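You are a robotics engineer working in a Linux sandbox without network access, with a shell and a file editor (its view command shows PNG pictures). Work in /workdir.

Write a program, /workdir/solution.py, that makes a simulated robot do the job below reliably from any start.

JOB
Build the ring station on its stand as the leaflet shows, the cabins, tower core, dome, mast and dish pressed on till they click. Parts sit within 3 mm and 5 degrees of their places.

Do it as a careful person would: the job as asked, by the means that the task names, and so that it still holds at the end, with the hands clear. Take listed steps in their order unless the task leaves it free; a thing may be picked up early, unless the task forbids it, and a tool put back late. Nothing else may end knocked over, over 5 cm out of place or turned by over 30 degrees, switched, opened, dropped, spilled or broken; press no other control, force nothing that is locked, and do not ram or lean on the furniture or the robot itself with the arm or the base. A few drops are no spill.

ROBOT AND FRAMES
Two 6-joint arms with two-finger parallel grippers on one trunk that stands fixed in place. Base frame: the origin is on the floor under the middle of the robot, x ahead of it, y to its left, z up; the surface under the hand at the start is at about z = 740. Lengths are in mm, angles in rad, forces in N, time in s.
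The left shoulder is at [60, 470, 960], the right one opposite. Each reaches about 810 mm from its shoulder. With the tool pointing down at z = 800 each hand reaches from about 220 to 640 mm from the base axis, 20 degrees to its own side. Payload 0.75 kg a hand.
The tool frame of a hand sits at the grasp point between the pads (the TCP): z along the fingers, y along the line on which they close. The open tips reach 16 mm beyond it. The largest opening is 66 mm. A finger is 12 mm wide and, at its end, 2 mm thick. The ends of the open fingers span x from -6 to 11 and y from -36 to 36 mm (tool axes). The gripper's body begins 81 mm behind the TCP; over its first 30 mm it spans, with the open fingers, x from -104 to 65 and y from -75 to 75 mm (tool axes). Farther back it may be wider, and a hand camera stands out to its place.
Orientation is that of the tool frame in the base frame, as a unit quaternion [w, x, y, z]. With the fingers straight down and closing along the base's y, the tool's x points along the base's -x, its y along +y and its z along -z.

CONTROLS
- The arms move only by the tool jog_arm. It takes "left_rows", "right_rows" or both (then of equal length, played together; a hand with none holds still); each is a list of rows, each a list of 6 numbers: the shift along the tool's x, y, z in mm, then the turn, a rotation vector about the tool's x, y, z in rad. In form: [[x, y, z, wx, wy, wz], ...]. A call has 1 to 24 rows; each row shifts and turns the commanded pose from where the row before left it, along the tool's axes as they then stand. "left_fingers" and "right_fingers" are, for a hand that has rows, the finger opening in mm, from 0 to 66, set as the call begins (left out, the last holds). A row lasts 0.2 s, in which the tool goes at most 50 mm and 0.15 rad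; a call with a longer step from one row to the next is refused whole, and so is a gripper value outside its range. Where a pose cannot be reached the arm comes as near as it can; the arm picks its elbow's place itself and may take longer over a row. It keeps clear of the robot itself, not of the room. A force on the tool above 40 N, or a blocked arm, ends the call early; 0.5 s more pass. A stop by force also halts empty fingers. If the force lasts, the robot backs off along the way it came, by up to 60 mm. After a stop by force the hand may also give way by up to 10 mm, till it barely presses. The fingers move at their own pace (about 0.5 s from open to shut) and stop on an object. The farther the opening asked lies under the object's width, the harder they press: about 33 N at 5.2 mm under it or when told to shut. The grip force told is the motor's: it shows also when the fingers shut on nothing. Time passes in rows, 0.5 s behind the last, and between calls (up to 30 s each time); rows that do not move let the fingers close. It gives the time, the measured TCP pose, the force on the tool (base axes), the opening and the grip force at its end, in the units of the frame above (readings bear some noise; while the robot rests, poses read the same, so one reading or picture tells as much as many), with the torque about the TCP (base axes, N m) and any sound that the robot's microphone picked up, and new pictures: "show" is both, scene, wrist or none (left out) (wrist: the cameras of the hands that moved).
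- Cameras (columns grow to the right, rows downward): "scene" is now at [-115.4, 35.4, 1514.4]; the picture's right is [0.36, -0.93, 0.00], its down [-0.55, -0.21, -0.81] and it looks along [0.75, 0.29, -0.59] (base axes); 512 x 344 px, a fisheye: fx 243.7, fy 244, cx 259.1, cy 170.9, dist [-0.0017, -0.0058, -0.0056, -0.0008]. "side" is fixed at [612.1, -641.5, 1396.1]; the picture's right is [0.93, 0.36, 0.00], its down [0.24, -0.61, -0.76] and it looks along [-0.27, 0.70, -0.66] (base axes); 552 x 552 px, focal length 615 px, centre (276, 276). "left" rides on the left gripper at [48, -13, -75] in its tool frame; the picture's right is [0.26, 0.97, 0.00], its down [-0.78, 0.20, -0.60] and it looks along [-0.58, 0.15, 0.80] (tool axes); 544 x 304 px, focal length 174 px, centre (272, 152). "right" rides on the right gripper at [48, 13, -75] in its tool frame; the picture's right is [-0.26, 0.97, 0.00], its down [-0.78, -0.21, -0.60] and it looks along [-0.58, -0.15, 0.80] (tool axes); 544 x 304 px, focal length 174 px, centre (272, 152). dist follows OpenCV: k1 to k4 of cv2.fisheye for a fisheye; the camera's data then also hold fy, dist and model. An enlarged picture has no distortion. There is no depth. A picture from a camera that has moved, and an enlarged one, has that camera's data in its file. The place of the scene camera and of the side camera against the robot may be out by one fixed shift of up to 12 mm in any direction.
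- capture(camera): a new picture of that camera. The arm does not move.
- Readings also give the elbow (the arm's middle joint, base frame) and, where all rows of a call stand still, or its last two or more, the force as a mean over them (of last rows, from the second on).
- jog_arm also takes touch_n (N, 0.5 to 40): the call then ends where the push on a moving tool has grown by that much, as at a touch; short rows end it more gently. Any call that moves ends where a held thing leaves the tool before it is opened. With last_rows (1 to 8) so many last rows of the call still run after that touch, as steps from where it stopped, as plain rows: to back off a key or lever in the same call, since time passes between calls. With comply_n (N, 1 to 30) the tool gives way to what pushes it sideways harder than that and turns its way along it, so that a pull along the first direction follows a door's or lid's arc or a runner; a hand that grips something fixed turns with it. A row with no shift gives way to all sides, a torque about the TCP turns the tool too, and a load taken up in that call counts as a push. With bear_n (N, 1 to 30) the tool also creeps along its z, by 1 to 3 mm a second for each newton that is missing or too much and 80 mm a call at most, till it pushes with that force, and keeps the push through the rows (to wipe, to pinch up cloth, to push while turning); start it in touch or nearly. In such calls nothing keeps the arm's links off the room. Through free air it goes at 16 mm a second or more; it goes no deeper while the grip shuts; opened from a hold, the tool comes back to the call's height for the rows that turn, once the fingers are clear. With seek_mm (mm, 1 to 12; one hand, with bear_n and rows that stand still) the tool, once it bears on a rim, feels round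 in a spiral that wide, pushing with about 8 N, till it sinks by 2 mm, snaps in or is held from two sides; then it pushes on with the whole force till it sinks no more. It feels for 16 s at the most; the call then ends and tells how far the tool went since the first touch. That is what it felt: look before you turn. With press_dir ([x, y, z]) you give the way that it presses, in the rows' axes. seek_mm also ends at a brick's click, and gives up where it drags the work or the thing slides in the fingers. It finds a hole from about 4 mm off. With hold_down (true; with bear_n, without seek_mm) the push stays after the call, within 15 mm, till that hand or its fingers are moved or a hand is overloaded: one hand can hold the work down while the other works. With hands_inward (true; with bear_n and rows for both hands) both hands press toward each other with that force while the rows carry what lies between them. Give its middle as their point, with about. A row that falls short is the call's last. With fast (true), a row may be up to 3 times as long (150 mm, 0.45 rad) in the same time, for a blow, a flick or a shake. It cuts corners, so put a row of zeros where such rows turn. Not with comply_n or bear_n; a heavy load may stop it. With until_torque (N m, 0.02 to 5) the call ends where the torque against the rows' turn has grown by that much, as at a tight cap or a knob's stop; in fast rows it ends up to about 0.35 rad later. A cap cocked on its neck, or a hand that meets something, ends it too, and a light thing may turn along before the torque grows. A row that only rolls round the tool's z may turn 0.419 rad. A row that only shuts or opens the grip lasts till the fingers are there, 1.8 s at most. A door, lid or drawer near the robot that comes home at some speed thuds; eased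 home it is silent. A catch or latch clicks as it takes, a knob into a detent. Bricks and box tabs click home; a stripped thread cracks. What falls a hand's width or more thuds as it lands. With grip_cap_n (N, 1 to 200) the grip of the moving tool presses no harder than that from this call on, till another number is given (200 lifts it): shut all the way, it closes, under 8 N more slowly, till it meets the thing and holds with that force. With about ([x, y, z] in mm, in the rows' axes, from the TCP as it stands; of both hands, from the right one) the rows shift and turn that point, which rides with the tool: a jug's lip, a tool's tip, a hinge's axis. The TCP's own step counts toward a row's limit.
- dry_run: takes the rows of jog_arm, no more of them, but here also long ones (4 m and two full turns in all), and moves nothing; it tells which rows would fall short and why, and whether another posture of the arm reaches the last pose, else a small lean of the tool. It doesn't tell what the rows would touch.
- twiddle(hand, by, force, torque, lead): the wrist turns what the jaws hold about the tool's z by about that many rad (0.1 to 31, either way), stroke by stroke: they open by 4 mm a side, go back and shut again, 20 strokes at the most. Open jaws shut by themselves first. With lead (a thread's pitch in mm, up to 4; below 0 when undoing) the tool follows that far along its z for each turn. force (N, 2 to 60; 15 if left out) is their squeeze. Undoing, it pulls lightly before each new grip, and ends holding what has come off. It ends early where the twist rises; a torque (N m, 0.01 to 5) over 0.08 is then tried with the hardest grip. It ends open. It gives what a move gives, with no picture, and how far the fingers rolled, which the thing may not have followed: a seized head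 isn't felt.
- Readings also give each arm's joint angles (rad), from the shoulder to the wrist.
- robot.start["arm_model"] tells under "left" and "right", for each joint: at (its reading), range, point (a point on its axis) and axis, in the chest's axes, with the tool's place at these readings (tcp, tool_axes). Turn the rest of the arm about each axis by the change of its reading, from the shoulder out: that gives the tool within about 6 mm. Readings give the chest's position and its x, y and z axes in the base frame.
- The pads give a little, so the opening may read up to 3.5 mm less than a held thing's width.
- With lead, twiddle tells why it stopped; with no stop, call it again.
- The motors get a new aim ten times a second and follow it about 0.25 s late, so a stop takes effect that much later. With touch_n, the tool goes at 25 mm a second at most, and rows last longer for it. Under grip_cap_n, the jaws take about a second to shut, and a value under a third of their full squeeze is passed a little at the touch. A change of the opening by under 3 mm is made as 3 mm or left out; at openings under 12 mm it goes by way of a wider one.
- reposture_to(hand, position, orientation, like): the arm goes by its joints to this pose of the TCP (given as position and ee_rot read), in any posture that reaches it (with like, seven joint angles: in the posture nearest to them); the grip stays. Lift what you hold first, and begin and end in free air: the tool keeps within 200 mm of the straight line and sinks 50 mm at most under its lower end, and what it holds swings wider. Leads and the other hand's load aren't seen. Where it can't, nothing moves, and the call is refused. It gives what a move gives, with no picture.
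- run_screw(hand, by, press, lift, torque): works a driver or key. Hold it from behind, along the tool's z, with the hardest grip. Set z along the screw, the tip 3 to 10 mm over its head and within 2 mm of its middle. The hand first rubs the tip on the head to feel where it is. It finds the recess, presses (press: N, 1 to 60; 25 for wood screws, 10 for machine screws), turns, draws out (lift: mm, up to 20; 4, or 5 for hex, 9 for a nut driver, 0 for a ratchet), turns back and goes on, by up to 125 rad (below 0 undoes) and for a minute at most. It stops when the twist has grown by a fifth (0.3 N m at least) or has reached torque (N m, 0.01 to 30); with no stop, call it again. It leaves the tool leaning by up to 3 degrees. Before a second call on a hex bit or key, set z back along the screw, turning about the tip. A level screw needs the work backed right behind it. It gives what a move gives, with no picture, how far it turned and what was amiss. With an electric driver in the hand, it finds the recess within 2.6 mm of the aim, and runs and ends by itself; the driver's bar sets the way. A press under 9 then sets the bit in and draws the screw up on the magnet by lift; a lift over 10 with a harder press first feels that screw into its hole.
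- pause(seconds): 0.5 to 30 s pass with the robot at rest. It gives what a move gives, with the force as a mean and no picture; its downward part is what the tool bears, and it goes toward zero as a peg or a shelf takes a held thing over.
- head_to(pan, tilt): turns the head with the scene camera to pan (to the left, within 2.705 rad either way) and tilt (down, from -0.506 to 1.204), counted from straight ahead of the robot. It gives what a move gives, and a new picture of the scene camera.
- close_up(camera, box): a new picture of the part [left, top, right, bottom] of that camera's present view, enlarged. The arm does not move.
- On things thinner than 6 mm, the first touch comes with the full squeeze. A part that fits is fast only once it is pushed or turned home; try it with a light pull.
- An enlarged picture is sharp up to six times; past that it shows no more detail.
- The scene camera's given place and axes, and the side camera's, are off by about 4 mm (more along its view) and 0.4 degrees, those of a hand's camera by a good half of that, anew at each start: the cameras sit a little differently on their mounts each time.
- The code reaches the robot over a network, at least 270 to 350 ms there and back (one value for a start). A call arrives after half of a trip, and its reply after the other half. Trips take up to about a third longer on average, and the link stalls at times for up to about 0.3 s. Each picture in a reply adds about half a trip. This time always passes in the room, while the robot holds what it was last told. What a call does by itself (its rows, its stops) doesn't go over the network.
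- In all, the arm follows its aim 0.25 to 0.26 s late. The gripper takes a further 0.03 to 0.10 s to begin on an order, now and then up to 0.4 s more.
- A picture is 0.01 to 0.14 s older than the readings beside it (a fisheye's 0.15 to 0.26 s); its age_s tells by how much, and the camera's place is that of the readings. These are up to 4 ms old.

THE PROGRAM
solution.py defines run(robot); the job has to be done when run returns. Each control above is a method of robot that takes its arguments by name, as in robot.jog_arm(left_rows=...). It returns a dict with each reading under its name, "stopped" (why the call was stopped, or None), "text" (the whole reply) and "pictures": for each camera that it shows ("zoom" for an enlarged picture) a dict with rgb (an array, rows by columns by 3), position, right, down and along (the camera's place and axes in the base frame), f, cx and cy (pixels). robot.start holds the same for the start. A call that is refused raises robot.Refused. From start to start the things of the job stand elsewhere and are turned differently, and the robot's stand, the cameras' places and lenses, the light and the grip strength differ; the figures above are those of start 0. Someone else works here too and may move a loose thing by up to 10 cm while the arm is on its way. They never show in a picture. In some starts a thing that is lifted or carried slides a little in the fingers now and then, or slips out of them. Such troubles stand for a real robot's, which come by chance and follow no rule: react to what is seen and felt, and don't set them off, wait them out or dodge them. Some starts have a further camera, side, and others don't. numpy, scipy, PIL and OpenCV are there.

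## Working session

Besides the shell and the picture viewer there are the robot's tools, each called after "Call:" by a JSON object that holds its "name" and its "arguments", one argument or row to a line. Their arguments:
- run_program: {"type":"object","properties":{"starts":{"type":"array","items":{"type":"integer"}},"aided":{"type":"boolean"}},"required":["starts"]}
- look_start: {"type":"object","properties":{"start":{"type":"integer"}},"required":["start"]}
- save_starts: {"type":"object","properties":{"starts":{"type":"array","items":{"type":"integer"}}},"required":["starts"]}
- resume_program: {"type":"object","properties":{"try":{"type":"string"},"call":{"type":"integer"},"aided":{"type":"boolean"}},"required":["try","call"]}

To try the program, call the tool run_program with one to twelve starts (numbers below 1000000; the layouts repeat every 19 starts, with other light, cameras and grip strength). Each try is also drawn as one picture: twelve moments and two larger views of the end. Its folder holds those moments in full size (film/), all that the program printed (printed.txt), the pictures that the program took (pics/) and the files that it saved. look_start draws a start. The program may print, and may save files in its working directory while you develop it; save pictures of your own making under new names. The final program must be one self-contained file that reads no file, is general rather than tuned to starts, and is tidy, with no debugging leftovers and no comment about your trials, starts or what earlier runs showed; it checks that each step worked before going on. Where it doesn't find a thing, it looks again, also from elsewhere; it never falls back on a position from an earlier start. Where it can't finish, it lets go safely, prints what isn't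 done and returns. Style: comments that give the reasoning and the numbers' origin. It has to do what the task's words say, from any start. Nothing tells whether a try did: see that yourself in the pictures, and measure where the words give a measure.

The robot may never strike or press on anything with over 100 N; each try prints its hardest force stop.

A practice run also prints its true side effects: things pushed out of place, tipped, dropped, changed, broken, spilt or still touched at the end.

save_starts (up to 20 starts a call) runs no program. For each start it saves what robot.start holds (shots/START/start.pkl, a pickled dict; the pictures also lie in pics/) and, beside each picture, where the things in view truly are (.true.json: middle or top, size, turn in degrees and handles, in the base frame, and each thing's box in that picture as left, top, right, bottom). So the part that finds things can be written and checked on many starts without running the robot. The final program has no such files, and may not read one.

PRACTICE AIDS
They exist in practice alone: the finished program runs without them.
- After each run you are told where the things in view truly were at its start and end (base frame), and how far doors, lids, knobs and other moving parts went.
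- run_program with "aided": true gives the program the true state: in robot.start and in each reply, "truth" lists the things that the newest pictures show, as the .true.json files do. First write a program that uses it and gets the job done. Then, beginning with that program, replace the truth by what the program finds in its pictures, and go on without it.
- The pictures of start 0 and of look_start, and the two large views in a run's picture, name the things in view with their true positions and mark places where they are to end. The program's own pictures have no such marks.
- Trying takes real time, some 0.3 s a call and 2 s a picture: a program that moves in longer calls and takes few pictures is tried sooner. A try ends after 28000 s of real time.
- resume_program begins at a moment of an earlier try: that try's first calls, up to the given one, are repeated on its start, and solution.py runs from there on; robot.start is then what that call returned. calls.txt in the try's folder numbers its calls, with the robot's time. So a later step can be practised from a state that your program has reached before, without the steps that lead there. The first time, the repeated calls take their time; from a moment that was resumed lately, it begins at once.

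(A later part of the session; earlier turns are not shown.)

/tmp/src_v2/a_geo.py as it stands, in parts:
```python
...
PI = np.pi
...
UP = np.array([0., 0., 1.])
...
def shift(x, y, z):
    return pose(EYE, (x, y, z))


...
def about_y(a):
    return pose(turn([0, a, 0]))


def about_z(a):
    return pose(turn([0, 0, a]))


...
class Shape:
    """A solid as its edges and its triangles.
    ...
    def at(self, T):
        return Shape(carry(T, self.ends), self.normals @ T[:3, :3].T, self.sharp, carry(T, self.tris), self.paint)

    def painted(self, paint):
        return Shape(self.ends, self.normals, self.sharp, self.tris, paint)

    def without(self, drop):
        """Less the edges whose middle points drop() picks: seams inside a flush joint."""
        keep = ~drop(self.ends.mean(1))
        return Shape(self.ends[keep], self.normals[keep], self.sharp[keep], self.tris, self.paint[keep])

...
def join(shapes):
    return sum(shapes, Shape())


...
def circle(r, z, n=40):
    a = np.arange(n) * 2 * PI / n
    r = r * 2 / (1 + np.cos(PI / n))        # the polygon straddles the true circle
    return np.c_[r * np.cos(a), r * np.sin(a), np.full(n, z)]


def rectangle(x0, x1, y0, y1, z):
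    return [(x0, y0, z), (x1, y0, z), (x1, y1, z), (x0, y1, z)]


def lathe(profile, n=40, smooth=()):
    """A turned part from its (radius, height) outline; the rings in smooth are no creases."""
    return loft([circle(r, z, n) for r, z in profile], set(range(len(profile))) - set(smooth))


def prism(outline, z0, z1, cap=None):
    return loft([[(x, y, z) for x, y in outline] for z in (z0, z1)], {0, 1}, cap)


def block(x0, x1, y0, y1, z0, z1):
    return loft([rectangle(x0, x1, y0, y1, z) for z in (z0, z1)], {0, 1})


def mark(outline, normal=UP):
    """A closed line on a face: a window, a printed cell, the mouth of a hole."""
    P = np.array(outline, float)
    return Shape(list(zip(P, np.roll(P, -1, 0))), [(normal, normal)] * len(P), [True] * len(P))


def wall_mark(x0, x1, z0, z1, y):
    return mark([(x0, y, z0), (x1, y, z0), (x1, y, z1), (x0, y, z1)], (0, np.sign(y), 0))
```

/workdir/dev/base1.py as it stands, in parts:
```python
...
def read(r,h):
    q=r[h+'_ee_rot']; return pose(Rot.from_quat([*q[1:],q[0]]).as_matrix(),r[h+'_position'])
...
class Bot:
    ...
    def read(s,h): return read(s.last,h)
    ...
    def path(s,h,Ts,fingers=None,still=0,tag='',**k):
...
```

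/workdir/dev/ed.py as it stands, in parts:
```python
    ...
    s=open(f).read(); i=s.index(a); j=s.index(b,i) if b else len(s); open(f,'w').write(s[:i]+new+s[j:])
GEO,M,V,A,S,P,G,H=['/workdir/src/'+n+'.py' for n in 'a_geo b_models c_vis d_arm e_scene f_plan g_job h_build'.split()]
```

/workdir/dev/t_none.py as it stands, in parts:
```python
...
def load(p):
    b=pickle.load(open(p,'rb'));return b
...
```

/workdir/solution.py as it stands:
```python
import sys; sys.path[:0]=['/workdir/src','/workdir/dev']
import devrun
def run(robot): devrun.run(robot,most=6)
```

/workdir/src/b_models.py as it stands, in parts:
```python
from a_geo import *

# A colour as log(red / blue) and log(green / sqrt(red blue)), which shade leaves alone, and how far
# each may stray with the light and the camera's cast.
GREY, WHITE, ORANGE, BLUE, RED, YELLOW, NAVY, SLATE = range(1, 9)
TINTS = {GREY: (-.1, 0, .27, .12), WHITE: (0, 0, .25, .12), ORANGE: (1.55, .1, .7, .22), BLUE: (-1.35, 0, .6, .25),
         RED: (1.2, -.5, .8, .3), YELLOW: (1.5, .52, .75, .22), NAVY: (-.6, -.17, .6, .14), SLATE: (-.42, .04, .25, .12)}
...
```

```bash
cd /workdir; cat src/g_job.py; sed -n 1,260p src/h_build.py
```

```text
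from f_plan import *

# ---------------------------------------------------------------------------------------------
# Moving about, and calibrating the arms
# ---------------------------------------------------------------------------------------------

PARKED = {'left': shift(200, 520, 1100) @ DOWN, 'right': shift(200, -560, 1100) @ DOWN}     # out of the head's view
# Ways (mm ahead and up) to shift a stop on a route when the leaflet, a panel or the robot's plate is too near.
DETOURS = [(0, 0), (0, 25), (-25, 0), (25, 0), (0, 50), (-50, 10), (50, 10), (0, 90), (-80, 40), (50, 90), (0, 150), (-120, 80)]
# The expected size of the six joints' offsets (rad) and of the hand's own shift (mm).
OFFSET_SIZE = np.r_[rad([1.5, 1, 1, 3, 2.5, 2.5]), 1.5, 1.5, 2.5]


def say(*words, **more):    #DEBUG
    pass    #DEBUG


class Workplace:
    """The two arms and the scene. One arm works at a time, while the other is parked."""

    def __init__(self, robot):
        self.robot, self.scene = robot, Scene(robot)
        self.arms = [Arm(robot, 'left'), Arm(robot, 'right')]
        self.sightings, self.stand_poses, self.head_shift = [], [], np.zeros(2)

    def skyline(self):
        """The height that clears the station, wherever it may have been moved to."""
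        return TABLE + self.scene.station.ends[..., 2].max() + 15

    def lowest(self, arm, T):
        P = np.r_[CORNERS, [TIP + (0, y, 0) for y in (-arm.opening / 2, arm.opening / 2)]]
        if arm.held:
            P = np.r_[P, carry(arm.held.P, arm.held.kind.skin[::10])]
        return carry(T, P)[:, 2].min()

    def room(self, arm, q, space):
        """The room round a hand and what it holds."""
        T = arm.tool(q)
        gaps = [arm.plate_gap(T, q), space.gap(T, 0, 66, False)]
        return min(gaps + [space.part_gap(arm.held.kind, T @ arm.held.P)] if arm.held else gaps)

    def raised(self, arm, q, height, ahead=0):
        """The joint angles q with the hand's lowest point brought to that height; the wrist stays as it is if it can't follow."""
        T = arm.tool(q)
        high = arm.joints_for(arm.within_reach(shift(ahead, 0, height - self.lowest(arm, T)) @ T))
        if high[4] < LOW[4] or np.abs(high - q)[3:].max() > 1.2:
            high[3:] = q[3:]
        return np.clip(high, LOW, HIGH)

    def route(self, arm, goal):
        """Stops on the way to goal: just over the skyline, so that a part that slips doesn't fall far, and round what is higher."""
        space = Space(self.scene)
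        heights = [max(self.skyline(), self.lowest(arm, arm.tool(q))) for q in (arm.q, goal)]
        ends = [self.raised(arm, q, height) for q, height in zip((arm.q, goal), heights)]
        step = apart(*map(arm.tool, ends))
        count = int(max(norm(step[:3]) / 40, np.abs(ends[1] - ends[0]).max() / .3)) + 2
        stops = []
        for k, (q, height) in enumerate(zip(np.linspace(*ends, count), np.linspace(*heights, count))):
            options = []
            for ahead, up in DETOURS if 0 < k < count - 1 else DETOURS[:2]:
                stop = self.raised(arm, q, height + up, ahead)
                options.append((min(self.room(arm, stop, space), 18), stop))
                if options[-1][0] == 18:
                    break
            stops.append(max(options, key=lambda o: o[0])[1])
        return stops

    def travel(self, arm, T, opening=None):
        for other in self.arms:
            if other is not arm and T is not PARKED[arm.name]:
                self.park(other)
        goal, arm.parked = np.clip(arm.joints_for(arm.within_reach(T)), LOW, HIGH), False
        direct = self.scene.stand is None or not differ(arm.tool(), T, 60, 17)
        arm.follow([goal] if direct else self.route(arm, goal) + [goal], 25 if arm.held else 40, opening)
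        arm.command(arm.aim)        # a long run of jogs leaves the command some mm off

    def park(self, arm):
        if not arm.parked:
            self.travel(arm, PARKED[arm.name])
            arm.parked = True

    def withdraw(self, arm):
        """Takes a held part out of the head's view of the stand, but keeps it over a tray in case it slips."""
        spots = [np.array([x, -270 * arm.side]) for x in (380, 440, 500)]
        poses = []
        for spot in spots:
            yaw = arm.side * np.arctan2(*(spot - arm.shoulder[:2])[::-1])
            T = arm.tool(np.r_[yaw, arm.q[1:]])
            poses.append(shift(*spot - T[:2, 3], self.skyline() + 5 - self.lowest(arm, T)) @ T)
        self.travel(arm, min(poses, key=arm.strain))

    def clear_view(self):
        for arm in self.arms:
            self.withdraw(arm) if arm.held else self.park(arm)

    def lookouts(self, arm, point, near, far, count):
        """Easy poses, clear of everything, from which the hand's camera looks at a point from near to far mm away."""
        dice, space, tools = np.random.default_rng(1), Space(self.scene), []
        sight = arm.eye[:3, :3] @ unit(np.array([0, -.33, 1]))        # above the fingers in the picture
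        for _ in range(2500):
            R = turn(np.r_[dice.uniform(-.8, .8, 2), 0]) @ (about_z(dice.uniform(-PI, PI)) @ DOWN)[:3, :3]
            T = pose(R, point - R @ (arm.eye[:3, 3] + sight * dice.uniform(near, far)))
            if (R @ sight)[2] < -.55 and arm.strain(T) < 2:
                if self.lowest(arm, T) > self.skyline() + 30 and space.gap(T, 0, 66, False) > 30:
                    tools.append(T)
                    if len(tools) == count:
                        break
        return tools

    def scan(self, arm, point):
        """Searches the table round a point from straight above, where the hand's camera sees more than the head's."""
        def camera(T):
            return (T @ arm.eye)[:3, 3]
        tools = self.lookouts(arm, point, 380, 480, 60)
        if tools:
            self.travel(arm, min(tools, key=lambda T: angle(camera(T) - point, UP) + .05 * arm.strain(T)), 66)
            tiles = [arm.picture((u, v, u + 190, v + 106)) for u in (92, 262) for v in (0, 90)]       # all that is above the fingers
            view = mosaic(tiles, camera(arm.tool())[2] - TABLE)
            self.scene.find_parts(view)
            say('scan', len(self.scene.loose), [(t.kind.name[:4], round(float(t.merit), 2)) for t in self.scene.loose], show=(view, [(t.kind.shape, t.T) for t in self.scene.loose + self.scene.trays]))    #DEBUG

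    def viewpoints(self, arm, count):
        """Poses from which to look at the stand, chosen one by one to tell most about the joints' offsets."""
        stand, gains = self.scene.stand.T, []
        tools = self.lookouts(arm, stand[:3, 3] + 45 * UP, 190, 330, 120)
        for T in tools:
            q, S = arm.joints_for(T), inv(T) @ stand
            moved = [inv(arm.tool(q + d[:6]) @ shift(*d[6:9])) @ stand @ shift(*d[9:11], 0) @ about_z(d[11]) for d in np.eye(12) * 1e-4]
            J = np.array([apart(S, M) for M in moved]).T * 1e4
            far = norm(S[:3, 3]) / 200
            gains.append(J.T @ inv(doubt_from(stand, T, .4, .2) + doubt(stand, .3 * far ** 2, .15 * far)) @ J)
        known, chosen = np.diag(np.r_[OFFSET_SIZE, 8, 8, .02] ** -2), []
        for _ in range(min(count, len(tools))):
            k = max(set(range(len(tools))) - set(chosen), key=lambda k: np.linalg.slogdet(known + gains[k])[1])
            known = known + gains[k]
            chosen.append(k)
        route, q = [], arm.q
        while chosen:
            k = min(chosen, key=lambda k: np.abs(arm.joints_for(tools[k]) - q).max())
            chosen.remove(k)
            route.append(tools[k])
            q = arm.joints_for(tools[k])
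        return route

    def solve_offsets(self):
        """Least squares over all sightings: each arm's offsets, the head camera's slip, and the stand's poses."""
        def stands(x):
            return [shift(*x[18:20] + d[:2], 0) @ T @ about_z(d[2]) for T, d in zip(self.stand_poses, x[20:].reshape(-1, 3))]

        def misfit(x):
            for arm, part in zip(self.arms, x[:18].reshape(2, 9)):
                arm.offset, arm.reach = part[:6], part[6:]
            poses = stands(x)
            return np.concatenate([x / size] + [weight @ apart(S, inv(arm.tool(q)) @ poses[k]) for arm, q, S, weight, k in self.sightings])
        size = np.r_[OFFSET_SIZE, OFFSET_SIZE, 10, 10, np.tile([1.5, 1.5, .01], len(self.stand_poses))]
        x = least_squares(misfit, np.zeros(len(size)), x_scale=size, loss='soft_l1', f_scale=2).x
        misfit(x)
        self.scene.correct_slip(np.r_[x[18:20] - self.head_shift, 0])
        self.head_shift = x[18:20]
        self.scene.move_stand(stands(x)[-1])

    def calibrate(self, arm):
        """Looks at the stand from several sides. If it was moved meanwhile, the views count for nothing."""
        scene, first = self.scene, len(self.sightings)
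        scene.move_stand(scene.stand_seen())
        self.stand_poses.append(shift(*-self.head_shift, 0) @ scene.stand.T)
        try:
            for T in self.viewpoints(arm, 7):
                self.travel(arm, T, 66)
                if arm.eye is arm.eye_read:
                    arm.find_eye()
                rough = len(self.sightings) - first < 2
                view = arm.look(scene.stand.points(), 1.7 if rough else 1.2)
                cov = doubt_from(scene.stand.T, view.tool, *((8, 3) if rough else (3, 1.5))) + doubt(scene.stand.T, 3, 1)
                fit = locate(scene.station, view, scene.stand.T, cov, 55 if rough else 25, rad([-8, -4, 0, 4, 8] if rough else [-3, 0, 3]))
                fit = Fit(scene.station, [view], fit.T, cov)
                say('calibrate', arm.name, 'match %.2f' % fit.match, apart(scene.stand.T, fit.T) * (1, 1, 1, 57, 57, 57))    #DEBUG
                if fit.match > .55:
                    weight = np.linalg.cholesky(inv(4 * fit.cov + doubt_from(fit.T, view.tool, .4, .2))).T
                    self.sightings.append((arm, view.q, inv(view.tool) @ fit.T, weight, len(self.stand_poses) - 1))
                    self.solve_offsets()
            self.park(arm)
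            moved = apart(shift(*self.head_shift, 0) @ self.stand_poses[-1], scene.stand_seen())
            say('stand moved', moved, np.degrees(arm.offset), arm.reach, scene.slip, arm.eye[:3, 3] - arm.eye_read[:3, 3])    #DEBUG
            arm.calibrated = norm(moved[:2]) < 4 and len(self.sightings) - first >= 4
        finally:
            if not arm.calibrated:
                del self.sightings[first:]
                self.solve_offsets()
        if not arm.calibrated:
            raise Trouble(f'the {arm.name} arm is not calibrated')
from g_job import *

# ---------------------------------------------------------------------------------------------
# Taking parts and fitting them
# ---------------------------------------------------------------------------------------------

# Forces (N) tried in turn on a part that has to click. The arm stops itself at a reading of 40 N.
CLICK_FORCES = (8, 12, 16, 20, 24, 28)
# Where a part that won't go on is tried next (mm along and across the camera's line of sight). The chamfers
# catch it from about 1.5 mm off.
RETRIES = [(0, 0), (0, 0), (1.4, 0), (-1.4, 0), (0, 1.4), (0, -1.4), (2.8, 0), (-2.8, 0)]
PADS = shift(*TIP - 4 * UP)     # where the fingers bear on a part, and about which it swings
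DEGREES = np.array([1, 1, 1, 57.3, 57.3, 57.3])     #DEBUG


def ball(centre, radius):
    return centre + radius * np.r_[EYE, -EYE]


class Held:
    """A part in a hand. P is its pose in the tool's frame, and usual where it is expected to stay."""

    def __init__(self, thing, grasp, source, P):
        self.thing, self.kind, self.grasp, self.width, self.source = thing, thing.kind, grasp, grasp.width, source
        self.P = self.usual = P
        self.deliveries, self.seen = 0, False


class Handler(Workplace):
    """The single operations: taking a part, setting it down, fitting it, pressing it home."""

    def __init__(self, robot):
        super().__init__(robot)
        self.planner = Planner(self.scene, self.arms)
        self.lost_at = None       # where the hand was when it last missed a part

    def look_at(self, arm, thing):
        view = arm.look(np.r_[thing.points(), ball(thing.centre, thing.kind.radius * .6 + 12)])
        return view.variant(cover=self.scene.beside(thing))

    def inspect(self, arm, thing):
        """Finds a part and its surroundings exactly with the hand's camera."""
        kind, scene = thing.kind, self.scene
        if thing.place is not None:
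            self.find_station(arm)
            return
        scene.refresh(arm.look(ball(thing.centre, 85)))
        view, fixed = self.look_at(arm, thing), scene.holder_of(kind, thing.T) is not None

        def refine(T):
            """Lying flat is the rule; a tilt, as on a tray's rim, has to be borne out clearly better."""
            flat = scene.resting(kind, T)
            cov = doubt(flat, (4, 4, .8), (1, 1, 2 if fixed else 8))
            fit = Fit(kind.shape, [view], locate(kind.shape, view, flat, cov, 10, rad([0] if fixed else [-10, 0, 10])).T, cov)
            if not fixed:
                cov = doubt(flat, (4, 4, 3), (7, 7, 8))
                tilted = Fit(kind.shape, [view], fit.T, cov, Fit(kind.shape, [view], fit.T, cov).T, 1)
                fit = tilted if tilted.match > fit.match + .06 else fit
            return fit

        def worth(fit):
            return fit.match * fit.count / (fit.count + 20) * (norm(carry(fit.T, kind.middle) - thing.centre) < 30)
        fit = refine(thing.T)
        if worth(fit) < .62 and not fixed:       # the survey may have mistaken how it lies
            small = view.shrunk(1.4 * norm(thing.centre - view.camera[:3, 3]) / view.f)
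            guesses = sorted(scene.candidates(small, kind, small.project(thing.centre), kind.free_rests), key=lambda t: -t.merit)
            fit = max([fit] + [refine(t.T) for t in guesses[:3]], key=worth)
        say('inspect', kind.name, 'match %.2f n %d' % (fit.match, fit.count), carry(fit.T, kind.middle) - thing.centre, 'tilt %.1f' % np.degrees(angle(fit.T[:3, 2], UP)), show=(view, [(kind.shape, fit.T)] + [(t.kind.shape, t.T) for t in scene.trays + scene.loose if t is not thing]))    #DEBUG
        if worth(fit) < .45:
            scene.forget(thing)
            scene.phantoms.append(thing)
            self.lost_at = thing.centre
            raise Trouble(f'the {kind.name} is not where it was')
        thing.T = fit.T

    def look_pose(self, arm, T):
        """Backed off from a grasp, so that the part shows above the fingers in the picture."""
        space = Space(self.scene)
        for lift, back in ((0, 75), (20, 75), (40, 50), (70, 50), (70, 20), (110, 50), (110, 0)):
            L = arm.within_reach(shift(0, 0, lift) @ T @ shift(0, 0, -back))
            q = arm.joints_for(L)
            if space.gap(L, 0, 66, False) > 15 and self.lowest(arm, L) > TABLE + 45 and arm.plate_gap(L, q) > 10 and q[4] > LOW[4]:
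                break
        return L

    def approach(self, plan):
        """Looks at the part and plans again with what shows. Gives None if another move may now be better."""
        arm, thing = plan.arm, plan.thing
        for _ in range(3):
            planned = plan.tool
            self.travel(arm, self.look_pose(arm, planned), 66)
            self.inspect(arm, thing)
            again = self.planner.move(thing, arm)
            if again is None or again.cost > plan.cost + 6 and thing.looks < 2:
                thing.looks += 1
                return None
            plan = again
            if not differ(planned, plan.tool, 25, 30):
                break
        return plan

    def pick(self, plan):
        arm, thing, kind, grasp, T = plan.arm, plan.thing, plan.thing.kind, plan.grasp, plan.tool
        say('pick', arm.name, kind.name, 'cost %.1f' % plan.cost, 'lean %.0f' % np.degrees(angle(T[:3, 2], -UP)), 'width', grasp.width, 'skew', np.degrees(turn_of(grasp.skew)), carry(T, TIP), 'relay' if plan.place is None else '')    #DEBUG
        arm.line(arm.within_reach(shift(0, 0, 24) @ T), 20, opening=grasp.opening)
        arm.settle(shift(0, 0, 18) @ T, TIP, (1.2, 1.2, 3, .02, .02, .02), 2)
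        # A last look, since the part may have been moved while the hand came down.
        view = self.look_at(arm, thing)
        fit = Fit(kind.shape, [view], thing.T, doubt(thing.T, (1.5, 1.5, .7), 1.5))
        say('second', 'match %.2f n %d' % (fit.match, fit.count), fit.T[:3, 3] - thing.T[:3, 3], show=(view, [(kind.shape, fit.T)]))    #DEBUG
        if fit.count > 40 and fit.match < .35:
            raise Trouble(f'the {kind.name} has moved')
        moved = shift(*carry(fit.T, kind.middle) - thing.centre) if fit.count > 40 and fit.match > .6 else pose()
        T = moved @ T
        thing.failed.append((arm, grasp))       # until it proves otherwise
        arm.settle(shift(0, 0, 16) @ T, TIP, (.8, .8, 3, .02, .02, .02), 2)
        arm.line(shift(0, 0, 2) @ T, 6)
        if arm.miss(T, TIP)[2] > -8:
            arm.settle(T, TIP, (.8, .8, .7, .025, .025, .025), 3)
        say('at grasp', arm.miss(T, TIP) * DEGREES, arm.force)    #DEBUG
        if arm.miss(T, TIP)[2] < -3:
            raise Trouble(f'something keeps the hand from the {kind.name}')
        # The closing fingers centre the part and square it up; only the error within their plane remains.
        off = inv(arm.tool() @ PADS) @ T @ PADS
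        P = PADS @ shift(off[0, 3], 0, off[2, 3]) @ about_y(turn_of(off)[1]) @ inv(grasp.G @ PADS)
        arm.grip(0)
        say('gripped', arm.opening)    #DEBUG
        if not max(1, grasp.width - 4) < arm.opening < grasp.width + 2.5:
            self.let_go(arm, grasp.opening)
            raise Trouble(f'the {kind.name} was not caught')
        thing.relays += thing.place is not None
        way_out = self.way_out(thing)
        self.scene.forget(thing)
        arm.held, taken = Held(thing, grasp, moved @ plan.source, P), arm.tool()
        for step in [10 * UP, 10 * UP + way_out] * bool(way_out.any()) + [35 * UP + way_out]:
            arm.line(arm.within_reach(shift(*step) @ taken), 6)
        self.still_held(arm)
        if self.tray_lifted(arm):
            arm.line(taken, 4)
            self.scene.loose.append(thing)
            self.let_go(arm, grasp.opening)
            raise Trouble(f'the tray came up with the {kind.name}')
        self.see_held(arm)      # its edges are clearer over the tray than over the dark stand
        thing.failed.pop()

    def way_out(self, thing):
        """The level shift that draws a part out from under the ring, so that it can be lifted without catching on it."""
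        points = thing.points()[::5]
        roof = np.concatenate([t.points() for t in [self.scene.stand] + self.scene.built])
        roof = roof[roof[:, 2] > points[:, 2].max()]
        if thing.place is not None or not len(roof):
            return np.zeros(3)
        roof, out = cKDTree(roof[:, :2]), unit((thing.centre - self.scene.stand.centre) * (1, 1, 0))
        return out * next((mm for mm in range(0, 120, 4) if roof.query((points + mm * out)[:, :2])[0].min() > 4), 0)

    def tray_lifted(self, arm):
        """A part that binds on its peg or in its holder takes the light tray with it."""
        for tray in self.scene.trays:
            if tray.kind.name == 'tower_tray' and (np.abs(inv(tray.T) @ arm.held.source)[:2, 3] < tray.kind.half[:2]).all():
                view = arm.look(tray.points()).variant(cover=self.scene.solids() + [(arm.held.kind.shape, arm.tool() @ arm.held.P)])
                lying = Fit(tray.kind.shape, [view], tray.T, doubt(tray.T, (4, 4, .7), (.2, .2, 2)))
                say('tray', 'match %.2f n %d' % (lying.match, lying.count), apart(tray.T, lying.T) * DEGREES, show=(view, [(tray.kind.shape, lying.T)]))    #DEBUG
                if lying.count > 120 and lying.match < .45:
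                    cov = doubt(tray.T, (6, 6, 12), (6, 6, 3))
                    raised = max((Fit(tray.kind.shape, [view], shift(0, 0, z) @ tray.T, cov) for z in (5, 15, 25)), key=lambda f: f.score)
                    say('tray raised', 'match %.2f n %d' % (raised.match, raised.count), apart(tray.T, raised.T) * DEGREES)    #DEBUG
                    return raised.match > lying.match + .1 and carry(raised.T, tray.kind.skin)[:, 2].max() > TABLE + 18
        return False

    def let_go(self, arm, opening):
        arm.held = None
        arm.grip(opening)
        arm.rise(45, 12)

    def still_held(self, arm):
        if arm.opening < max(1, arm.held.width - 4):
            name, arm.held, self.lost_at = arm.held.kind.name, None, arm.tool()[:3, 3]
            raise Trouble(f'the {name} slipped out')

    def see_held(self, arm, view=None):
        """Measures how the part sits in the fingers. The pads leave it little freedom but to slide and swing between them."""
        self.still_held(arm)
        held = arm.held
        inside = (view or arm.look(carry(arm.tool() @ held.P, held.kind.skin), 1.5)).variant(arm.eye)
        play = .3 if held.width < 5 else 1        # a plate lies quite flat on them

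        def fit_near(P, scale=1.):
            return Fit(held.kind.shape, [inside], P, scale ** 2 * doubt_from(P, PADS, (2, .5 * play, 2), (1.5 * play, 4 * play, 1.5 * play)))
        fit = fit_near(held.usual)
        if held.seen:       # unless it clearly has moved, it still sits as it did
            fit = max(fit, fit_near(held.P, .25), key=lambda f: f.match - .06 * (f is fit))
        if fit.match < .6:
            for a in rad(np.arange(-45, 46, 3 if play < 1 else 9)):
                swung = PADS @ about_y(a) @ inv(PADS) @ held.usual
                other = fit_near(swung if play < 1 else sweep(held.kind.shape, swung, inside, inside.f / 12)[1])
                if other.match > max(.65, fit.match + .1) and other.count > fit.count / 2:
                    fit = other
        if fit.match > .6 and differ(held.usual, fit.T, 2, 4):
            held.usual = fit.T
            fit = fit_near(held.usual)
        say('held', 'match %.2f n %d' % (fit.match, fit.count), np.kron(np.eye(2), held.P[:3, :3]) @ apart(held.P, fit.T) * DEGREES, show=(inside, [(held.kind.shape, fit.T)]) if fit.match < .7 or play < 1 else None)    #DEBUG
        if fit.match > .5:
            held.P, held.seen = fit.T, True

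    def see_station(self, arm, view, T, mm, degrees, without=None, insist=False):
        """The station's pose as this picture has it, or None. It takes up what calibration has left of the arm's errors."""
        cover = [(arm.held.kind.shape, view.tool @ arm.held.P)] if arm.held else []
        cover += [(without.kind.shape, T @ without.place)] if without else []
        shape = self.scene.station_without(without) if without else self.scene.station
        cov = doubt(T, (mm, mm, .7), (.15, .15, degrees)) + doubt_from(T, view.tool, .6, .25)
        fit = Fit(shape, [view.variant(cover=cover)], T, cov)
        say('station', 'match %.2f n %d' % (fit.match, fit.count), apart(T, fit.T) * DEGREES, show=(view.variant(cover=cover), [(shape, fit.T)] + cover))    #DEBUG
        if insist and fit.match < .4 and fit.count > 100:
            raise Trouble('the stand has moved')
        return fit.T if fit.match > .5 and fit.count > 60 else None

    def hover(self, arm, T):
        """Goes to a pose near T that is above the whole station, and backed off so that the fingers hide little of it."""
        for back in (35, 0):
            H = T @ shift(0, 0, -back)
            H = arm.within_reach(shift(0, 0, max(0, self.skyline() - 7 - self.lowest(arm, H))) @ H)
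            q = arm.joints_for(H)
            if q[4] > LOW[4] and arm.plate_gap(H, q) > 10:
                break
        self.travel(arm, H)

    def find_station(self, arm, without=None):
        """The station's pose, seen from the hover."""
        stand = self.see_station(arm, arm.look(self.scene.stand.points(), 1.1), self.scene.stand.T, 3, 1.5, without)
        if stand is None:
            raise Trouble('the stand is not where it was')
        self.scene.move_stand(stand)
        return stand

    def come_down(self, arm, T):
        """From the hover across to straight above T, then down to it."""
        height = arm.tool()[2, 3] - T[2, 3]
        if height > 3 and norm(arm.tool()[:2, 3] - T[:2, 3]) > 6:
            arm.line(arm.within_reach(shift(0, 0, height) @ T), 15)
        arm.line(T, 12)

    def deliver(self, plan):
        """Brings the held part where the plan says, planning anew if it has slid in the fingers."""
        arm, held = plan.arm, plan.arm.held
        held.deliveries += 1
        for _ in range(3):
            if differ(inv(plan.grasp.G), held.P, 4, 6):
                plan = self.planner.onward(arm, plan.place is not None)
            before = held.P
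            if plan.place is None:
                self.travel(arm, shift(0, 0, 35) @ plan.target @ plan.grasp.G)
            else:
                self.hover(arm, shift(0, 0, held.kind.entry + 12) @ plan.target @ inv(held.P))
            self.see_held(arm)
            if not differ(before, held.P, 4, 6):
                break
        else:
            raise Trouble(f'the {held.kind.name} keeps sliding')
        self.set_down(arm, plan) if plan.place is None else self.fit_in(arm, plan)
```

```bash
cd /workdir; sed -n 261,600p src/h_build.py
```

```text
    def set_down(self, arm, plan):
        held = arm.held
        P = inv(plan.grasp.G) if differ(inv(plan.grasp.G), held.P, 4, 6) else held.P
        T, foot = plan.target @ inv(P), carry(P, held.kind.middle)
        arm.line(shift(0, 0, 8) @ T, 8)
        arm.settle(shift(0, 0, 5) @ T, foot, (2, 2, 1.5, .015, .015, .05), 2)
        arm.line(shift(0, 0, -1) @ T, 3)
        self.still_held(arm)
        say('set down', held.kind.name, arm.miss(T, foot) * DEGREES)    #DEBUG
        if arm.miss(T, foot)[2] < -5 and held.deliveries < 6:
            self.planner.blocked.append(carry(plan.target, held.kind.middle)[:2])
            raise Trouble(f'something lies where the {held.kind.name} was to go')
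        held.thing.T = shift(*-arm.miss(T, foot)[:2], 0) @ plan.target
        held.thing.relays += 1
        self.scene.loose.append(held.thing)
        self.let_go(arm, held.width + 2 * RELEASE)

    def line_up(self, arm, place, rough, offset):
        """Holds the part just over its pegs, and corrects by sight till it is in line. Gives the tool's pose with it seated."""
        held, kind, stand = arm.held, arm.held.kind, rough
        within = np.array([.3, .3, 1, .008, .008, .05 if kind.symmetry == ROUND else .35 / kind.radius])

        def seat():
            return shift(*offset) @ stand @ place @ inv(held.P)
        self.come_down(arm, shift(0, 0, kind.entry + 8) @ seat())
        for height in (4, 3, 3, 3):
            arm.settle(shift(0, 0, kind.entry + height) @ seat(), held.P[:3, 3], within, 3)
            view = arm.look(np.r_[carry(arm.tool() @ held.P, kind.skin), ball(carry(stand @ place, kind.entry * UP), 30)], 1.15)
            before = held.P
            self.see_held(arm, view)
            if differ(before, held.P, 4, 5):        # too much to be put right this close to the station
                raise Trouble(f'the {kind.name} has slid in the fingers')
            seen = self.see_station(arm, view, rough, 1.2, .7, insist=True)
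            stand = stand if seen is None else seen
            miss = arm.miss(shift(0, 0, kind.entry + height) @ seat(), held.P[:3, 3])
            say('miss', miss * DEGREES)    #DEBUG
            if norm(miss[:2]) < 1.5 and norm(miss[3:5]) < .03:
                break
        arm.settle(shift(0, 0, kind.entry + 2.5) @ seat(), held.P[:3, 3], within, 4)
        say('lined up', arm.miss(shift(0, 0, kind.entry + 2.5) @ seat(), held.P[:3, 3]) * DEGREES)    #DEBUG
        return seat()

    def lower(self, arm, seat, heights, forces):
        """Steps down through these heights over the seat. Where the part sticks it is pushed; False if it stays stuck."""
        kind, foot = arm.held.kind, arm.held.P[:3, 3]
        within = np.array([.3, .3, .6, .008, .008, .05 if kind.symmetry == ROUND else .35 / kind.radius])

        def height():
            return -arm.miss(seat, foot)[2]
        for goal in heights:
            if height() > goal + .5:
                arm.step(shift(0, 0, goal) @ seat, foot, within, free=False)
                say('lowered', goal, arm.miss(seat, foot) * DEGREES, arm.force)    #DEBUG
        for force in forces:
            if height() < heights[-1] + 1.3:
                break
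            arm.bear(shift(0, 0, height()) @ seat, foot, -force * UP)
            say('pushed', force, arm.miss(seat, foot) * DEGREES, arm.force)    #DEBUG
        return height() < heights[-1] + 1.3

    def press(self, arm, T, point, forces):
        """Bears down with that point of the tool, at about T, ever harder until a click is heard."""
        clicks = arm.clicks
        # The ring overhangs the stand's foot by 20 mm; a push that slants inward there keeps it from tipping.
        out = (carry(T, point) - self.scene.stand.T[:3, 3]) * (1, 1, 0)
        way = -UP - .18 * unit(out) * (norm(out) > 60)
        for force in forces:
            height = -arm.miss(T, point)[2]
            if arm.clicks > clicks or height < -4:
                break
            arm.bear(shift(0, 0, height) @ T, point, force * way)
            say('pressed', force, arm.miss(T, point) * DEGREES, arm.force)    #DEBUG
        arm.bear(shift(0, 0, -arm.miss(T, point)[2]) @ T, point, 0 * way)
        say('relaxed', arm.miss(T, point) * DEGREES, arm.force)    #DEBUG

    def thread(self, arm, seat):
        """Lowers the lined-up part onto its pegs. Gives the seat as they define it, or None if the part sticks."""
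        kind, foot = arm.held.kind, arm.held.P[:3, 3]
        if not self.lower(arm, seat, kind.entry + np.array([1, -1.5, -4.5]), (3, 6)):
            return None
        seat, end = shift(*-arm.miss(seat, foot)[:2], 0) @ seat, 3 if kind.clicks else .5
        self.lower(arm, seat, np.r_[np.arange(kind.entry - 8, end + 1.5, -4), end], (5, 10))
        return seat if arm.miss(seat, foot)[2] > -4.3 else None

    def fit_in(self, arm, plan):
        """Lines the held part up with its place, lowers it onto its pegs and presses it home."""
        scene, held, kind, thing = self.scene, arm.held, arm.held.kind, arm.held.thing
        place, clicks = inv(scene.stand.T) @ plan.target, arm.clicks
        for k, (along, across) in enumerate(RETRIES):
            if k % 2 == 0:
                if k:
                    self.hover(arm, arm.tool())
                stand = self.find_station(arm)
            ahead = unit(arm.tool()[:3, :3] @ SIGHT * (1, 1, 0))
            aimed = self.line_up(arm, place, stand, along * ahead + across * np.cross(UP, ahead))
            seat = self.thread(arm, aimed)
            if seat is not None or arm.clicks > clicks:
                break
            arm.rise(kind.entry + 10 + arm.miss(aimed, held.P[:3, 3])[2], 5)
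        else:
            thing.failed.append((arm, held.grasp))
            raise Trouble(f'the {kind.name} would not go on')
        scene.put_on(thing, plan.place)
        try:
            if arm.clicks == clicks:
                self.press(arm, seat, held.P[:3, 3], CLICK_FORCES if kind.clicks else (4,))
                thing.home = not kind.clicks and arm.miss(seat, held.P[:3, 3])[2] > -2
        finally:
            self.let_go(arm, held.width + 2 * RELEASE)
            thing.clicked = arm.clicks > clicks
        self.check_fitted(arm, thing)

    def fit_seated(self, views, thing):
        """Fits a part on its pegs, at any height. views are pairs of a picture and the station's pose in it."""
        kind, others = thing.kind, self.scene.station_without(thing)
        views = [v.variant(inv(stand) @ v.camera, [(others, pose())]) for v, stand in views]
        fits = [Fit(kind.shape, views, shift(0, 0, z) @ thing.place, doubt(thing.place, (.8, .8, 2.5), 2)) for z in np.arange(0, kind.entry, 5)]
        fit = max(fits, key=lambda f: f.score - 3 * abs(f.T[2, 3] - thing.place[2, 3]))       # in doubt, it is seated
        say('placed', kind.name, 'clicked' * thing.clicked, 'match %.2f n %d' % (fit.match, fit.count), apart(thing.place, fit.T) * DEGREES, show=(views[0], [(kind.shape, fit.T)]) if len(views) == 1 else None)    #DEBUG
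        return fit

    def check_fitted(self, arm, thing):
        """Looks whether a part is on its pegs, and whether it is all the way down."""
        scene, kind = self.scene, thing.kind
        view = arm.look(np.r_[thing.points(), ball(thing.centre, 45)], 1.2)
        stand = self.see_station(arm, view, scene.stand.T, 2, 1, thing)
        fit = self.fit_seated([(view, scene.stand.T if stand is None else stand)], thing)
        if fit.match < .45 and not thing.clicked:
            scene.forget(thing)
            self.lost_at = thing.centre
            raise Trouble(f'the {kind.name} is not in its place')
        thing.high = max(0, fit.T[2, 3] - thing.place[2, 3])
        thing.home = thing.home or thing.clicked or thing.high < 2 and not kind.clicks

    def press_home(self, thing):
        """Presses on top of a part that is on its pegs but hasn't clicked or gone right down."""
        thing.pushes += 1
        plan = self.planner.pressing(thing)
        if plan is None:
            raise Trouble(f'the {thing.kind.name} cannot be pressed on')
        arm, place = plan.arm, inv(self.scene.stand.T) @ plan.target
        self.hover(arm, shift(0, 0, thing.high + 12) @ plan.target @ plan.grasp.G)
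        arm.grip(plan.grasp.width)
        clicks, T = arm.clicks, self.find_station(arm, thing) @ place @ plan.grasp.G
        self.come_down(arm, shift(0, 0, thing.high + 8) @ T)
        arm.settle(shift(0, 0, thing.high + 3) @ T, TIP, (.4, .4, 1, .02, .02, .03))
        arm.line(shift(0, 0, -1) @ T, 2)
        self.press(arm, T, TIP, CLICK_FORCES if thing.kind.clicks else (5, 10))
        thing.clicked = thing.clicked or arm.clicks > clicks
        thing.home = not thing.kind.clicks and abs(arm.miss(T, TIP)[2]) < 2
        arm.rise(45, 12)
        arm.grip(40)
        self.check_fitted(arm, thing)


class Builder(Handler):
    """Decides what to do next from what is known, and takes stock anew after any trouble."""

    MOST_TROUBLES, MOST_MOVES = 30, 120

    def __init__(self, robot):
        super().__init__(robot)
        self.scanned = False        # whether the hands have looked over the table since a part was last missed
        self.reviewed = False       # whether they have looked the station over since there was cause to
        self.pops = 0

    def take_stock(self):
        """Gets the hands out of the way and surveys the table."""
        for arm in self.arms:
            if not arm.parked and self.lowest(arm, arm.tool()) < (self.skyline() - 10):
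                arm.command(arm.q - arm.lag(arm.q).mean(0))
                arm.rise(40, 10)
            if arm.held:
                self.still_held(arm)
        self.clear_view()
        self.reviewed = False
        if self.scene.stand is None:
            self.scene.first_survey()
        elif any(arm.held for arm in self.arms):
            self.scene.move_stand(self.scene.stand_seen())
        else:
            self.scene.survey()
            self.scanned = self.scanned and not self.scene.lacks()

    def search(self, everywhere):
        """Scans the trays, and while parts are lacking, the place where one was missed and the table round the stand."""
        scene = self.scene
        spots = [t.centre for t in scene.trays] + [scene.stand.centre + (x, y, 0) for x in (-60, 60) for y in (-60, 60)][::1 if everywhere else 3]
        for k, spot in enumerate([self.lost_at] * (self.lost_at is not None) + spots):
            if scene.lacks() or not scene.built and k < len(scene.trays):
                self.scan(self.arms[int(spot[1] < scene.stand.centre[1])], np.r_[spot[:2], TABLE])
        self.scanned, self.lost_at = True, None

    def seek(self, kind):
        """Looks farther afield for a kind of part that hasn't been found."""
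        self.scene.phantoms = self.scene.phantoms[len(self.scene.phantoms) // 2 + 1:]
        self.clear_view()
        self.scene.survey(ALL_TILES, 400)
        self.search(True)
        if not any(t.kind is kind for t in self.scene.loose):
            raise Trouble(f'no {kind.name} is to be seen')

    def review(self):
        """Looks the station over with both hands' cameras. What is gone has to be found again, and what stands high pressed."""
        scene, views = self.scene, []
        for arm in self.arms:
            tools = self.lookouts(arm, scene.stand.T[:3, 3] + 90 * UP, 200, 260, 30)
            if tools:
                self.travel(arm, max(tools, key=lambda T: angle((T @ arm.eye)[:3, 3] - scene.stand.centre, UP) - .2 * arm.strain(T)), 66)
                view = arm.look(carry(scene.stand.T, scene.station.ends.reshape(-1, 3)), 1.1)
                stand = self.see_station(arm, view, scene.stand.T, 3, 1.5)
                views += [(view, stand)] * (stand is not None)
        if not views:
            raise Trouble('the station is not where it was')
        covered = False      # the tower's highest part vouches for those under it, which it mostly hides
        for thing in scene.built[::-1]:
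            in_tower = not thing.place[:2, 3].any()
            if in_tower and covered:
                continue
            fit = self.fit_seated(views, thing)
            high = fit.T[2, 3] - thing.place[2, 3]
            covered = covered or in_tower and fit.match > .55 and high < 2.5
            if fit.count > 80 and fit.match < .3:
                scene.forget(thing)
                self.scanned = False
            elif fit.count > 80 and fit.match > .55 and high > 2.5:
                thing.high, thing.home = high, False
        self.reviewed = True

    def advance(self):
        """Does the next thing that is needed; False when nothing is left."""
        scene, kind = self.scene, self.scene.due()
        uncalibrated, holding = ([a for a in self.arms if test(a)] for test in (lambda a: not a.calibrated, lambda a: a.held))
        unpressed = [t for t in scene.built if not t.home and t.pushes < 2]
        things = [t for t in scene.loose if t.kind is kind]
        if uncalibrated:
            self.calibrate(uncalibrated[0])
        elif holding:
            self.deliver(self.planner.onward(holding[0], holding[0].held.deliveries < 4))
        elif sum(arm.pops for arm in self.arms) > self.pops:
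            # Something has popped off. Whatever is still on its pegs and open from above is pressed again.
            self.review()
            self.pops, clicking = sum(arm.pops for arm in self.arms), [t for t in scene.built if t.kind.clicks]
            for thing in [t for t in clicking if t.kind.name == 'cabin'] + clicking[-1:]:
                thing.home, thing.pushes = False, 1
        elif unpressed:
            self.press_home(unpressed[0])
        elif scene.built and not self.reviewed:
            self.review()
        elif kind is None:
            return False
        elif not self.scanned:
            self.search(False)
        elif not things:
            self.seek(kind)
        else:
            self.checkpoint(kind.name)    #DEBUG
            self.fetch(things)
        return True

    def fetch(self, things):
        """One move toward fitting one of the things. If none is found, the fingers may next brush past their neighbours."""
        plan = self.planner.plan(things)
        if plan is None or plan.thing.looks > 4:
            self.planner.least = max(self.planner.least - 1.5, -5.5)
            self.scanned = False
            if plan is None:
                raise Trouble(f'no hand can take the {things[0].kind.name}')
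        plan = self.approach(plan)
        if plan:
            self.pick(plan)
            self.planner.least = -1.
            self.deliver(plan)
            # Parts that merely lie on their pegs are looked over before the next step locks them in.
            self.reviewed = self.scene.due() is things[0].kind or things[0].kind.clicks and self.scene.due() is not None

    def build(self):
        upset, troubles = self.scene.stand is None, 0
        for _ in range(self.MOST_MOVES):
            try:
                if upset:
                    self.take_stock()
                upset = False
                if not self.advance():
                    break
            except (Trouble, self.robot.Refused) as trouble:
                say('TROUBLE', trouble)    #DEBUG
                upset, troubles = True, troubles + 1
                if troubles == self.MOST_TROUBLES:
                    break

    def finish(self):
        """Sets down what is still held and takes the hands away."""
        for arm in self.arms * 3:
            try:
                if arm.held:
                    self.deliver(self.planner.onward(arm, False))
                if not arm.parked and self.lowest(arm, arm.tool()) < self.skyline() - 10:
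                    arm.rise(40, 10)
                self.park(arm)
            except (Trouble, self.robot.Refused) as trouble:
                say('TROUBLE', trouble)    #DEBUG
                continue

    def undone(self):
        lines = [f'{len(self.scene.open_places(KINDS[name]))} {name} not fitted' for name, _ in STEPS if self.scene.open_places(KINDS[name])]
        return lines + [f'a {t.kind.name} has not gone home' for t in self.scene.built if not t.home]

    def checkpoint(self, name):    #DEBUG
        pass    #DEBUG


def run(robot):
    builder = Builder(robot)
    try:
        builder.build()
    finally:
        builder.finish()
    print('Not done: ' + '; '.join(builder.undone()) if builder.undone() else 'The station is built.')
```

```bash
cd /workdir; cp -r src /tmp/src_v3; python3 - <<'EOF'
import sys; sys.path.insert(0,'/workdir/dev'); from ed import *
s=open('/workdir/src/b_models.py').read()
i,j=s.index('#DEV'),s.index('#END')+len('#END\n')
new='''
# The things' sizes (mm) are measured from enlarged pictures of them.


def stand_shape():
    """A round foot, a hub with its centre peg, four arms with two pegs each, and the two panel slots."""
    top, under, half, hub = 48, 40.45, 8, 22
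    root, neck = np.sqrt(hub ** 2 - half ** 2), 68.15
    arm = prism([(root, -half), (neck, -half), (neck, half), (root, half)], under, top)
    arm = arm.without(lambda m: (m[:, 0] > neck - .01) | (m[:, 0] < root + .01) & (np.abs(m[:, 1]) < half - .01))
    pad = prism([(neck, -22.75), (90.3, -22.75), (90.3, 22.75), (neck, 22.75), (neck, half), (neck, -half)], 40.5, top)
    pad = pad.without(lambda m: (m[:, 0] < neck + .01) & (np.abs(m[:, 1]) < half - .01))
    peg = lathe([(2.45, top), (2.45, 65.8), (1.25, 67)], 16)
    arm = arm + pad + peg.at(shift(80, 12, 0)) + peg.at(shift(80, -12, 0))
    slot = block(34.1, 61.85, -5.85, 5.85, top, 60) + mark(rectangle(37.3, 58.7, -2.6, 2.6, 60))
    return (join(arm.at(about_z(k * PI / 2)) for k in range(4)) + slot + slot.at(about_z(PI))
            + lathe([(hub, under), (hub, top)], 64).without(lambda m: np.abs(m[:, :2]).min(1) < half)
            + lathe([(4.93, top), (4.93, 60.8), (3.73, 62)], 24) + lathe([(60, 0), (60, 9)], 64))


def segment_shape():
    """A quarter of the ring, with a hole at either end and four windows. Its origin is on the 80 mm circle."""
    n, top = 20, 9.5
    a = np.linspace(-.7575, .7575, n + 1)
    rim = np.c_[np.cos(a), np.sin(a)]
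    cap = [t for k in range(n) for t in ((k, k + 1, 2 * n - k), (k, 2 * n - k, 2 * n + 1 - k))]
    shape = prism(np.r_[89.1 * rim, 72.2 * rim[::-1]], 0, top, cap)
    for y in (48.08, -48.08):
        shape += mark(circle(2.7, top, 20) + (65.2, y, 0)) + mark(circle(2.7, 0, 20) + (65.2, y, 0), -UP)
    shape += join(mark(rectangle(77.4, 84.2, -5.4, 5.4, top)).at(about_z(k * 16.7 / 80)) for k in (-1.5, -.5, .5, 1.5))
    return shape.at(shift(-80, 0, 0))


def cabin_shape():
    """A brick with three windows a side and eight studs."""
    windows = join(wall_mark(x - 3, x + 3, 8.3, 13.2, y) for x in (-12, 0, 12) for y in (9.95, -9.95))
    stud = lathe([(2.4, 17.55), (2.4, 19.2)], 12)
    return block(-20.75, 20.75, -9.85, 9.85, 0, 17.55) + windows + join(stud.at(shift(x, y, 0)) for x in (-12, -4, 4, 12) for y in (-4, 4))


def core_shape():
    grooves = [p for z in (10.5, 33.5) for p in ((14, z - 2.5), (13, z - 1.5), (13, z + 1.5), (14, z + 2.5))]
    return lathe([(14, 0), *grooves, (14, 44), (4.93, 44), (4.93, 61.8), (3.73, 63)], 32) + mark(circle(6.2, 0), -UP)


def dome_shape():
    cap = [(17 * np.cos(a), 10 + 14 * np.sin(a)) for a in np.linspace(0, 1.38, 9)]
    return lathe([(17, 0), *cap], 36, range(1, 10)) + mark(circle(3.2, 23.5, 20)) + mark(circle(6.2, 0), -UP)


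def panel_shape():
    """A plate with eight cells on a white ground on either face, and its tab."""
    plate = block(-16, 16, -1.5, 1.5, 20, 76)
    for y in (1.6, -1.6):
        plate += wall_mark(-15.2, 15.2, 20.9, 75.3, y)
        plate += join(wall_mark(x - 6.6, x + 6.6, z - 6.1, z + 6.1, y) for x in (-7.175, 7.175) for z in (27.66, 41.32, 54.98, 68.64))
    return plate.painted(NAVY) + block(-10, 10, -1.5, 1.5, 0, 20).painted(GREY)


def tray_shape(x, y):
    """A floor 5 mm thick, x and y to either side of its middle, inside a low rim."""
    wall, top = 2.7, 8.8
    outer = block(-x, x, -y, y, 0, top)
    body = join([block(-x, x, -y, y, 0, 5), block(-x, wall - x, -y, y, 0, top), block(x - wall, x, -y, y, 0, top),
                 block(-x, x, -y, wall - y, 0, top), block(-x, x, y - wall, y, 0, top)])
    inner = join(mark(rectangle(wall - x, x - wall, wall - y, y - wall, z)) for z in (5.05, top))
    return Shape(outer.ends, outer.normals, outer.sharp, body.tris) + inner


def tower_tray_shape():
    """The tray with its pegs for the deck, the dome and the dish, the mast's socket and the panels' holders."""
    pegs = join(lathe([(r, 5), (r, top)], 16).at(shift(x, y, 0)) for x, y, r, top in ((26, 50.5, 4.7, 14.5), (-69, 56, 4.7, 13.5), (-69, -57, 2.3, 11)))
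    holders = join(block(89.5, 104.5, y - 15.6, y + 15.6, 5, 17.5) for y in (45, -45))
    return tray_shape(130, 99.5) + pegs + block(-92, -76, -8, 8, 5, 17) + holders


def leaflet_shape():
    """A board that leans back by 30 degrees; two of its printed frames tell its front."""
    frames = [mark([(-.1, y0, 8.3), (-.1, y1, 8.3), (-.1, y1, 96), (-.1, y0, 96)], (-1, 0, 0)) for y0, y1 in ((-203.7, -52.5), (100.3, 203.7))]
    return (block(0, 4, -212, 212, 0, 310) + join(frames)).at(about_y(.524))


SHAPES = {
    'stand': stand_shape().painted(GREY),
    'ring_tray': tray_shape(140, 119.5).painted(SLATE),
    'tower_tray': tower_tray_shape().painted(SLATE),
    'leaflet': leaflet_shape(),
    'segment': segment_shape().painted(WHITE),
    'cabin': cabin_shape().painted(ORANGE),
    'core': core_shape().painted(GREY),
    'deck': (lathe([(24, 0), (25, 1), (25, 8), (22, 10)], 48, (1, 3)) + mark(circle(6.2, 10)) + mark(circle(6.2, 0), -UP)).painted(BLUE),
    'dome': dome_shape().painted(WHITE),
    'mast': lathe([(1.5, 0), (2.4, .9), (2.4, 9), (7, 9), (7, 11), (4.8, 13), (4.8, 31), (3.8, 35), (2.4, 35), (2.4, 41.1), (1.5, 42)],
                  24, (6,)).painted(RED),
    'dish': lathe([(7, 0), (7, 7), (18, 14), (18, 18), (16.7, 18), (2, 11), (1.3, 11), (1.3, 17)], 36, (5, 6)).painted(YELLOW),
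    'panel': panel_shape()}
'''
head='''from a_geo import *

# ---------------------------------------------------------------------------------------------
# The things of the job, and the fingers
# ---------------------------------------------------------------------------------------------
'''
s=head+s[len('from a_geo import *\n'):i]+new+s[j:]
open('/workdir/src/b_models.py','w').write(s)
EOF
python3 - <<'EOF'
import sys,subprocess,pickle
code="import sys,pickle;sys.path.insert(0,'%s');from b_models import *;import a_geo;pickle.dump({k:(v.ends,v.normals,v.sharp,v.tris,v.paint) for k,v in SHAPES.items()},open('%s','wb'));print(a_geo.__file__)"
subprocess.run(['python3','-c',code%('/tmp/src_v3','/tmp/o.pkl')]);subprocess.run(['python3','-c',code%('/workdir/src','/tmp/n.pkl')])
import numpy as np
o,n=pickle.load(open('/tmp/o.pkl','rb')),pickle.load(open('/tmp/n.pkl','rb'))
for k in o:
    def key(x): 
        x=np.round(x.reshape(len(x),-1).astype(float),3);return x[np.lexsort(x.T)]
    print(k,[a.shape==b.shape and round(float(np.abs(key(a)-key(b)).max()),4) for a,b in zip(o[k],n[k])])
EOF
cat > /workdir/dev/build.py <<'EOF'
"""dev only: joins src into one file"""
import re,sys
parts=[]
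for n in 'a_geo b_models c_vis d_arm e_scene f_plan g_job h_build'.split():
    s=open('/workdir/src/%s.py'%n).read()
    s=re.sub(r'^from [a-h]_\w+ import \*\n','',s,flags=re.M)
    s=''.join(l for l in s.splitlines(True) if '#DEBUG' not in l)
    parts.append(s.strip('\n')+'\n')
s='\n\n'.join(parts)
s=re.sub(r'\n{4,}','\n\n\n',s)
open(sys.argv[1] if len(sys.argv)>1 else '/workdir/solution.py','w').write(s)
EOF
grep -n "PAR\b\|MK\b" -r src dev/*.py | grep -v "^dev/models\|^dev/dims\|^dev/fit0" | head
```

```text
/tmp/src_v3/a_geo.py
/workdir/src/a_geo.py
ring_tray [0.0, 0.0, 0.0, 0.0, 0.0]
tower_tray [0.0, 0.0, 0.0, 0.0, 0.0]
leaflet [0.0, 0.0, 0.0, 0.0, 0.0]
stand [0.0, 0.0, 0.0, 0.0, 0.0]
segment [0.0, 0.0, 0.0, 0.0, 0.0]
cabin [0.0, 0.0, 0.0, 0.0, 0.0]
core [0.0, 0.0, 0.0, 0.0, 0.0]
deck [0.0, 0.0, 0.0, 0.0, 0.0]
dome [0.0, 0.0, 0.0, 0.0, 0.0]
mast [0.0, 0.0, 0.0, 0.0, 0.0]
dish [0.0, 0.0, 0.0, 0.0, 0.0]
panel [0.0, 0.0, 0.0, 0.0, 0.0]
dev/calib_obs.py:9:  S=MK['stand'](PAR['stand']);out=[];HE={}
dev/calib_obs.py:14:            h=e['args']['camera'];p=Picture(e['pics']['zoom']);op=e['state'][h+'_opening'];F=m_fingers(PAR['fingers'],op)
dev/calib_obs.py:21:        W=pose(Rz(rad(t['yaw'])),[*t['centre'][:2],740]);cov=carry(inv(HE[st,h]),m_fingers(PAR['fingers']).tris)
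dev/col.py:6:SH={k:MK[k](PAR[k]) for k in MK}
dev/collect.py:7:SH={k:MK[k](PAR[k]) for k in MK}
dev/t_panel.py:11:        S=B.m_panel(dict(B.PAR['panel'],t=t));U=T
dev/t_panel2.py:7:    S=B.m_panel(dict(B.PAR['panel'],t=1.5))
dev/t_tray.py:15:    p=fit_dims(k,O[k],[x for x in PAR[k] if not(k=='leaflet' and x=='h')],8,4)
dev/t_tray.py:16:    ims+=[draw(o['views'][0],[(MK[k](p),o['T'])]) for o in O[k][:2]]grep: src/__pycache__/b_models.cpython-313.pyc: binary file matches
grep: src/__pycache__/e_scene.cpython-313.pyc: binary file matches
```

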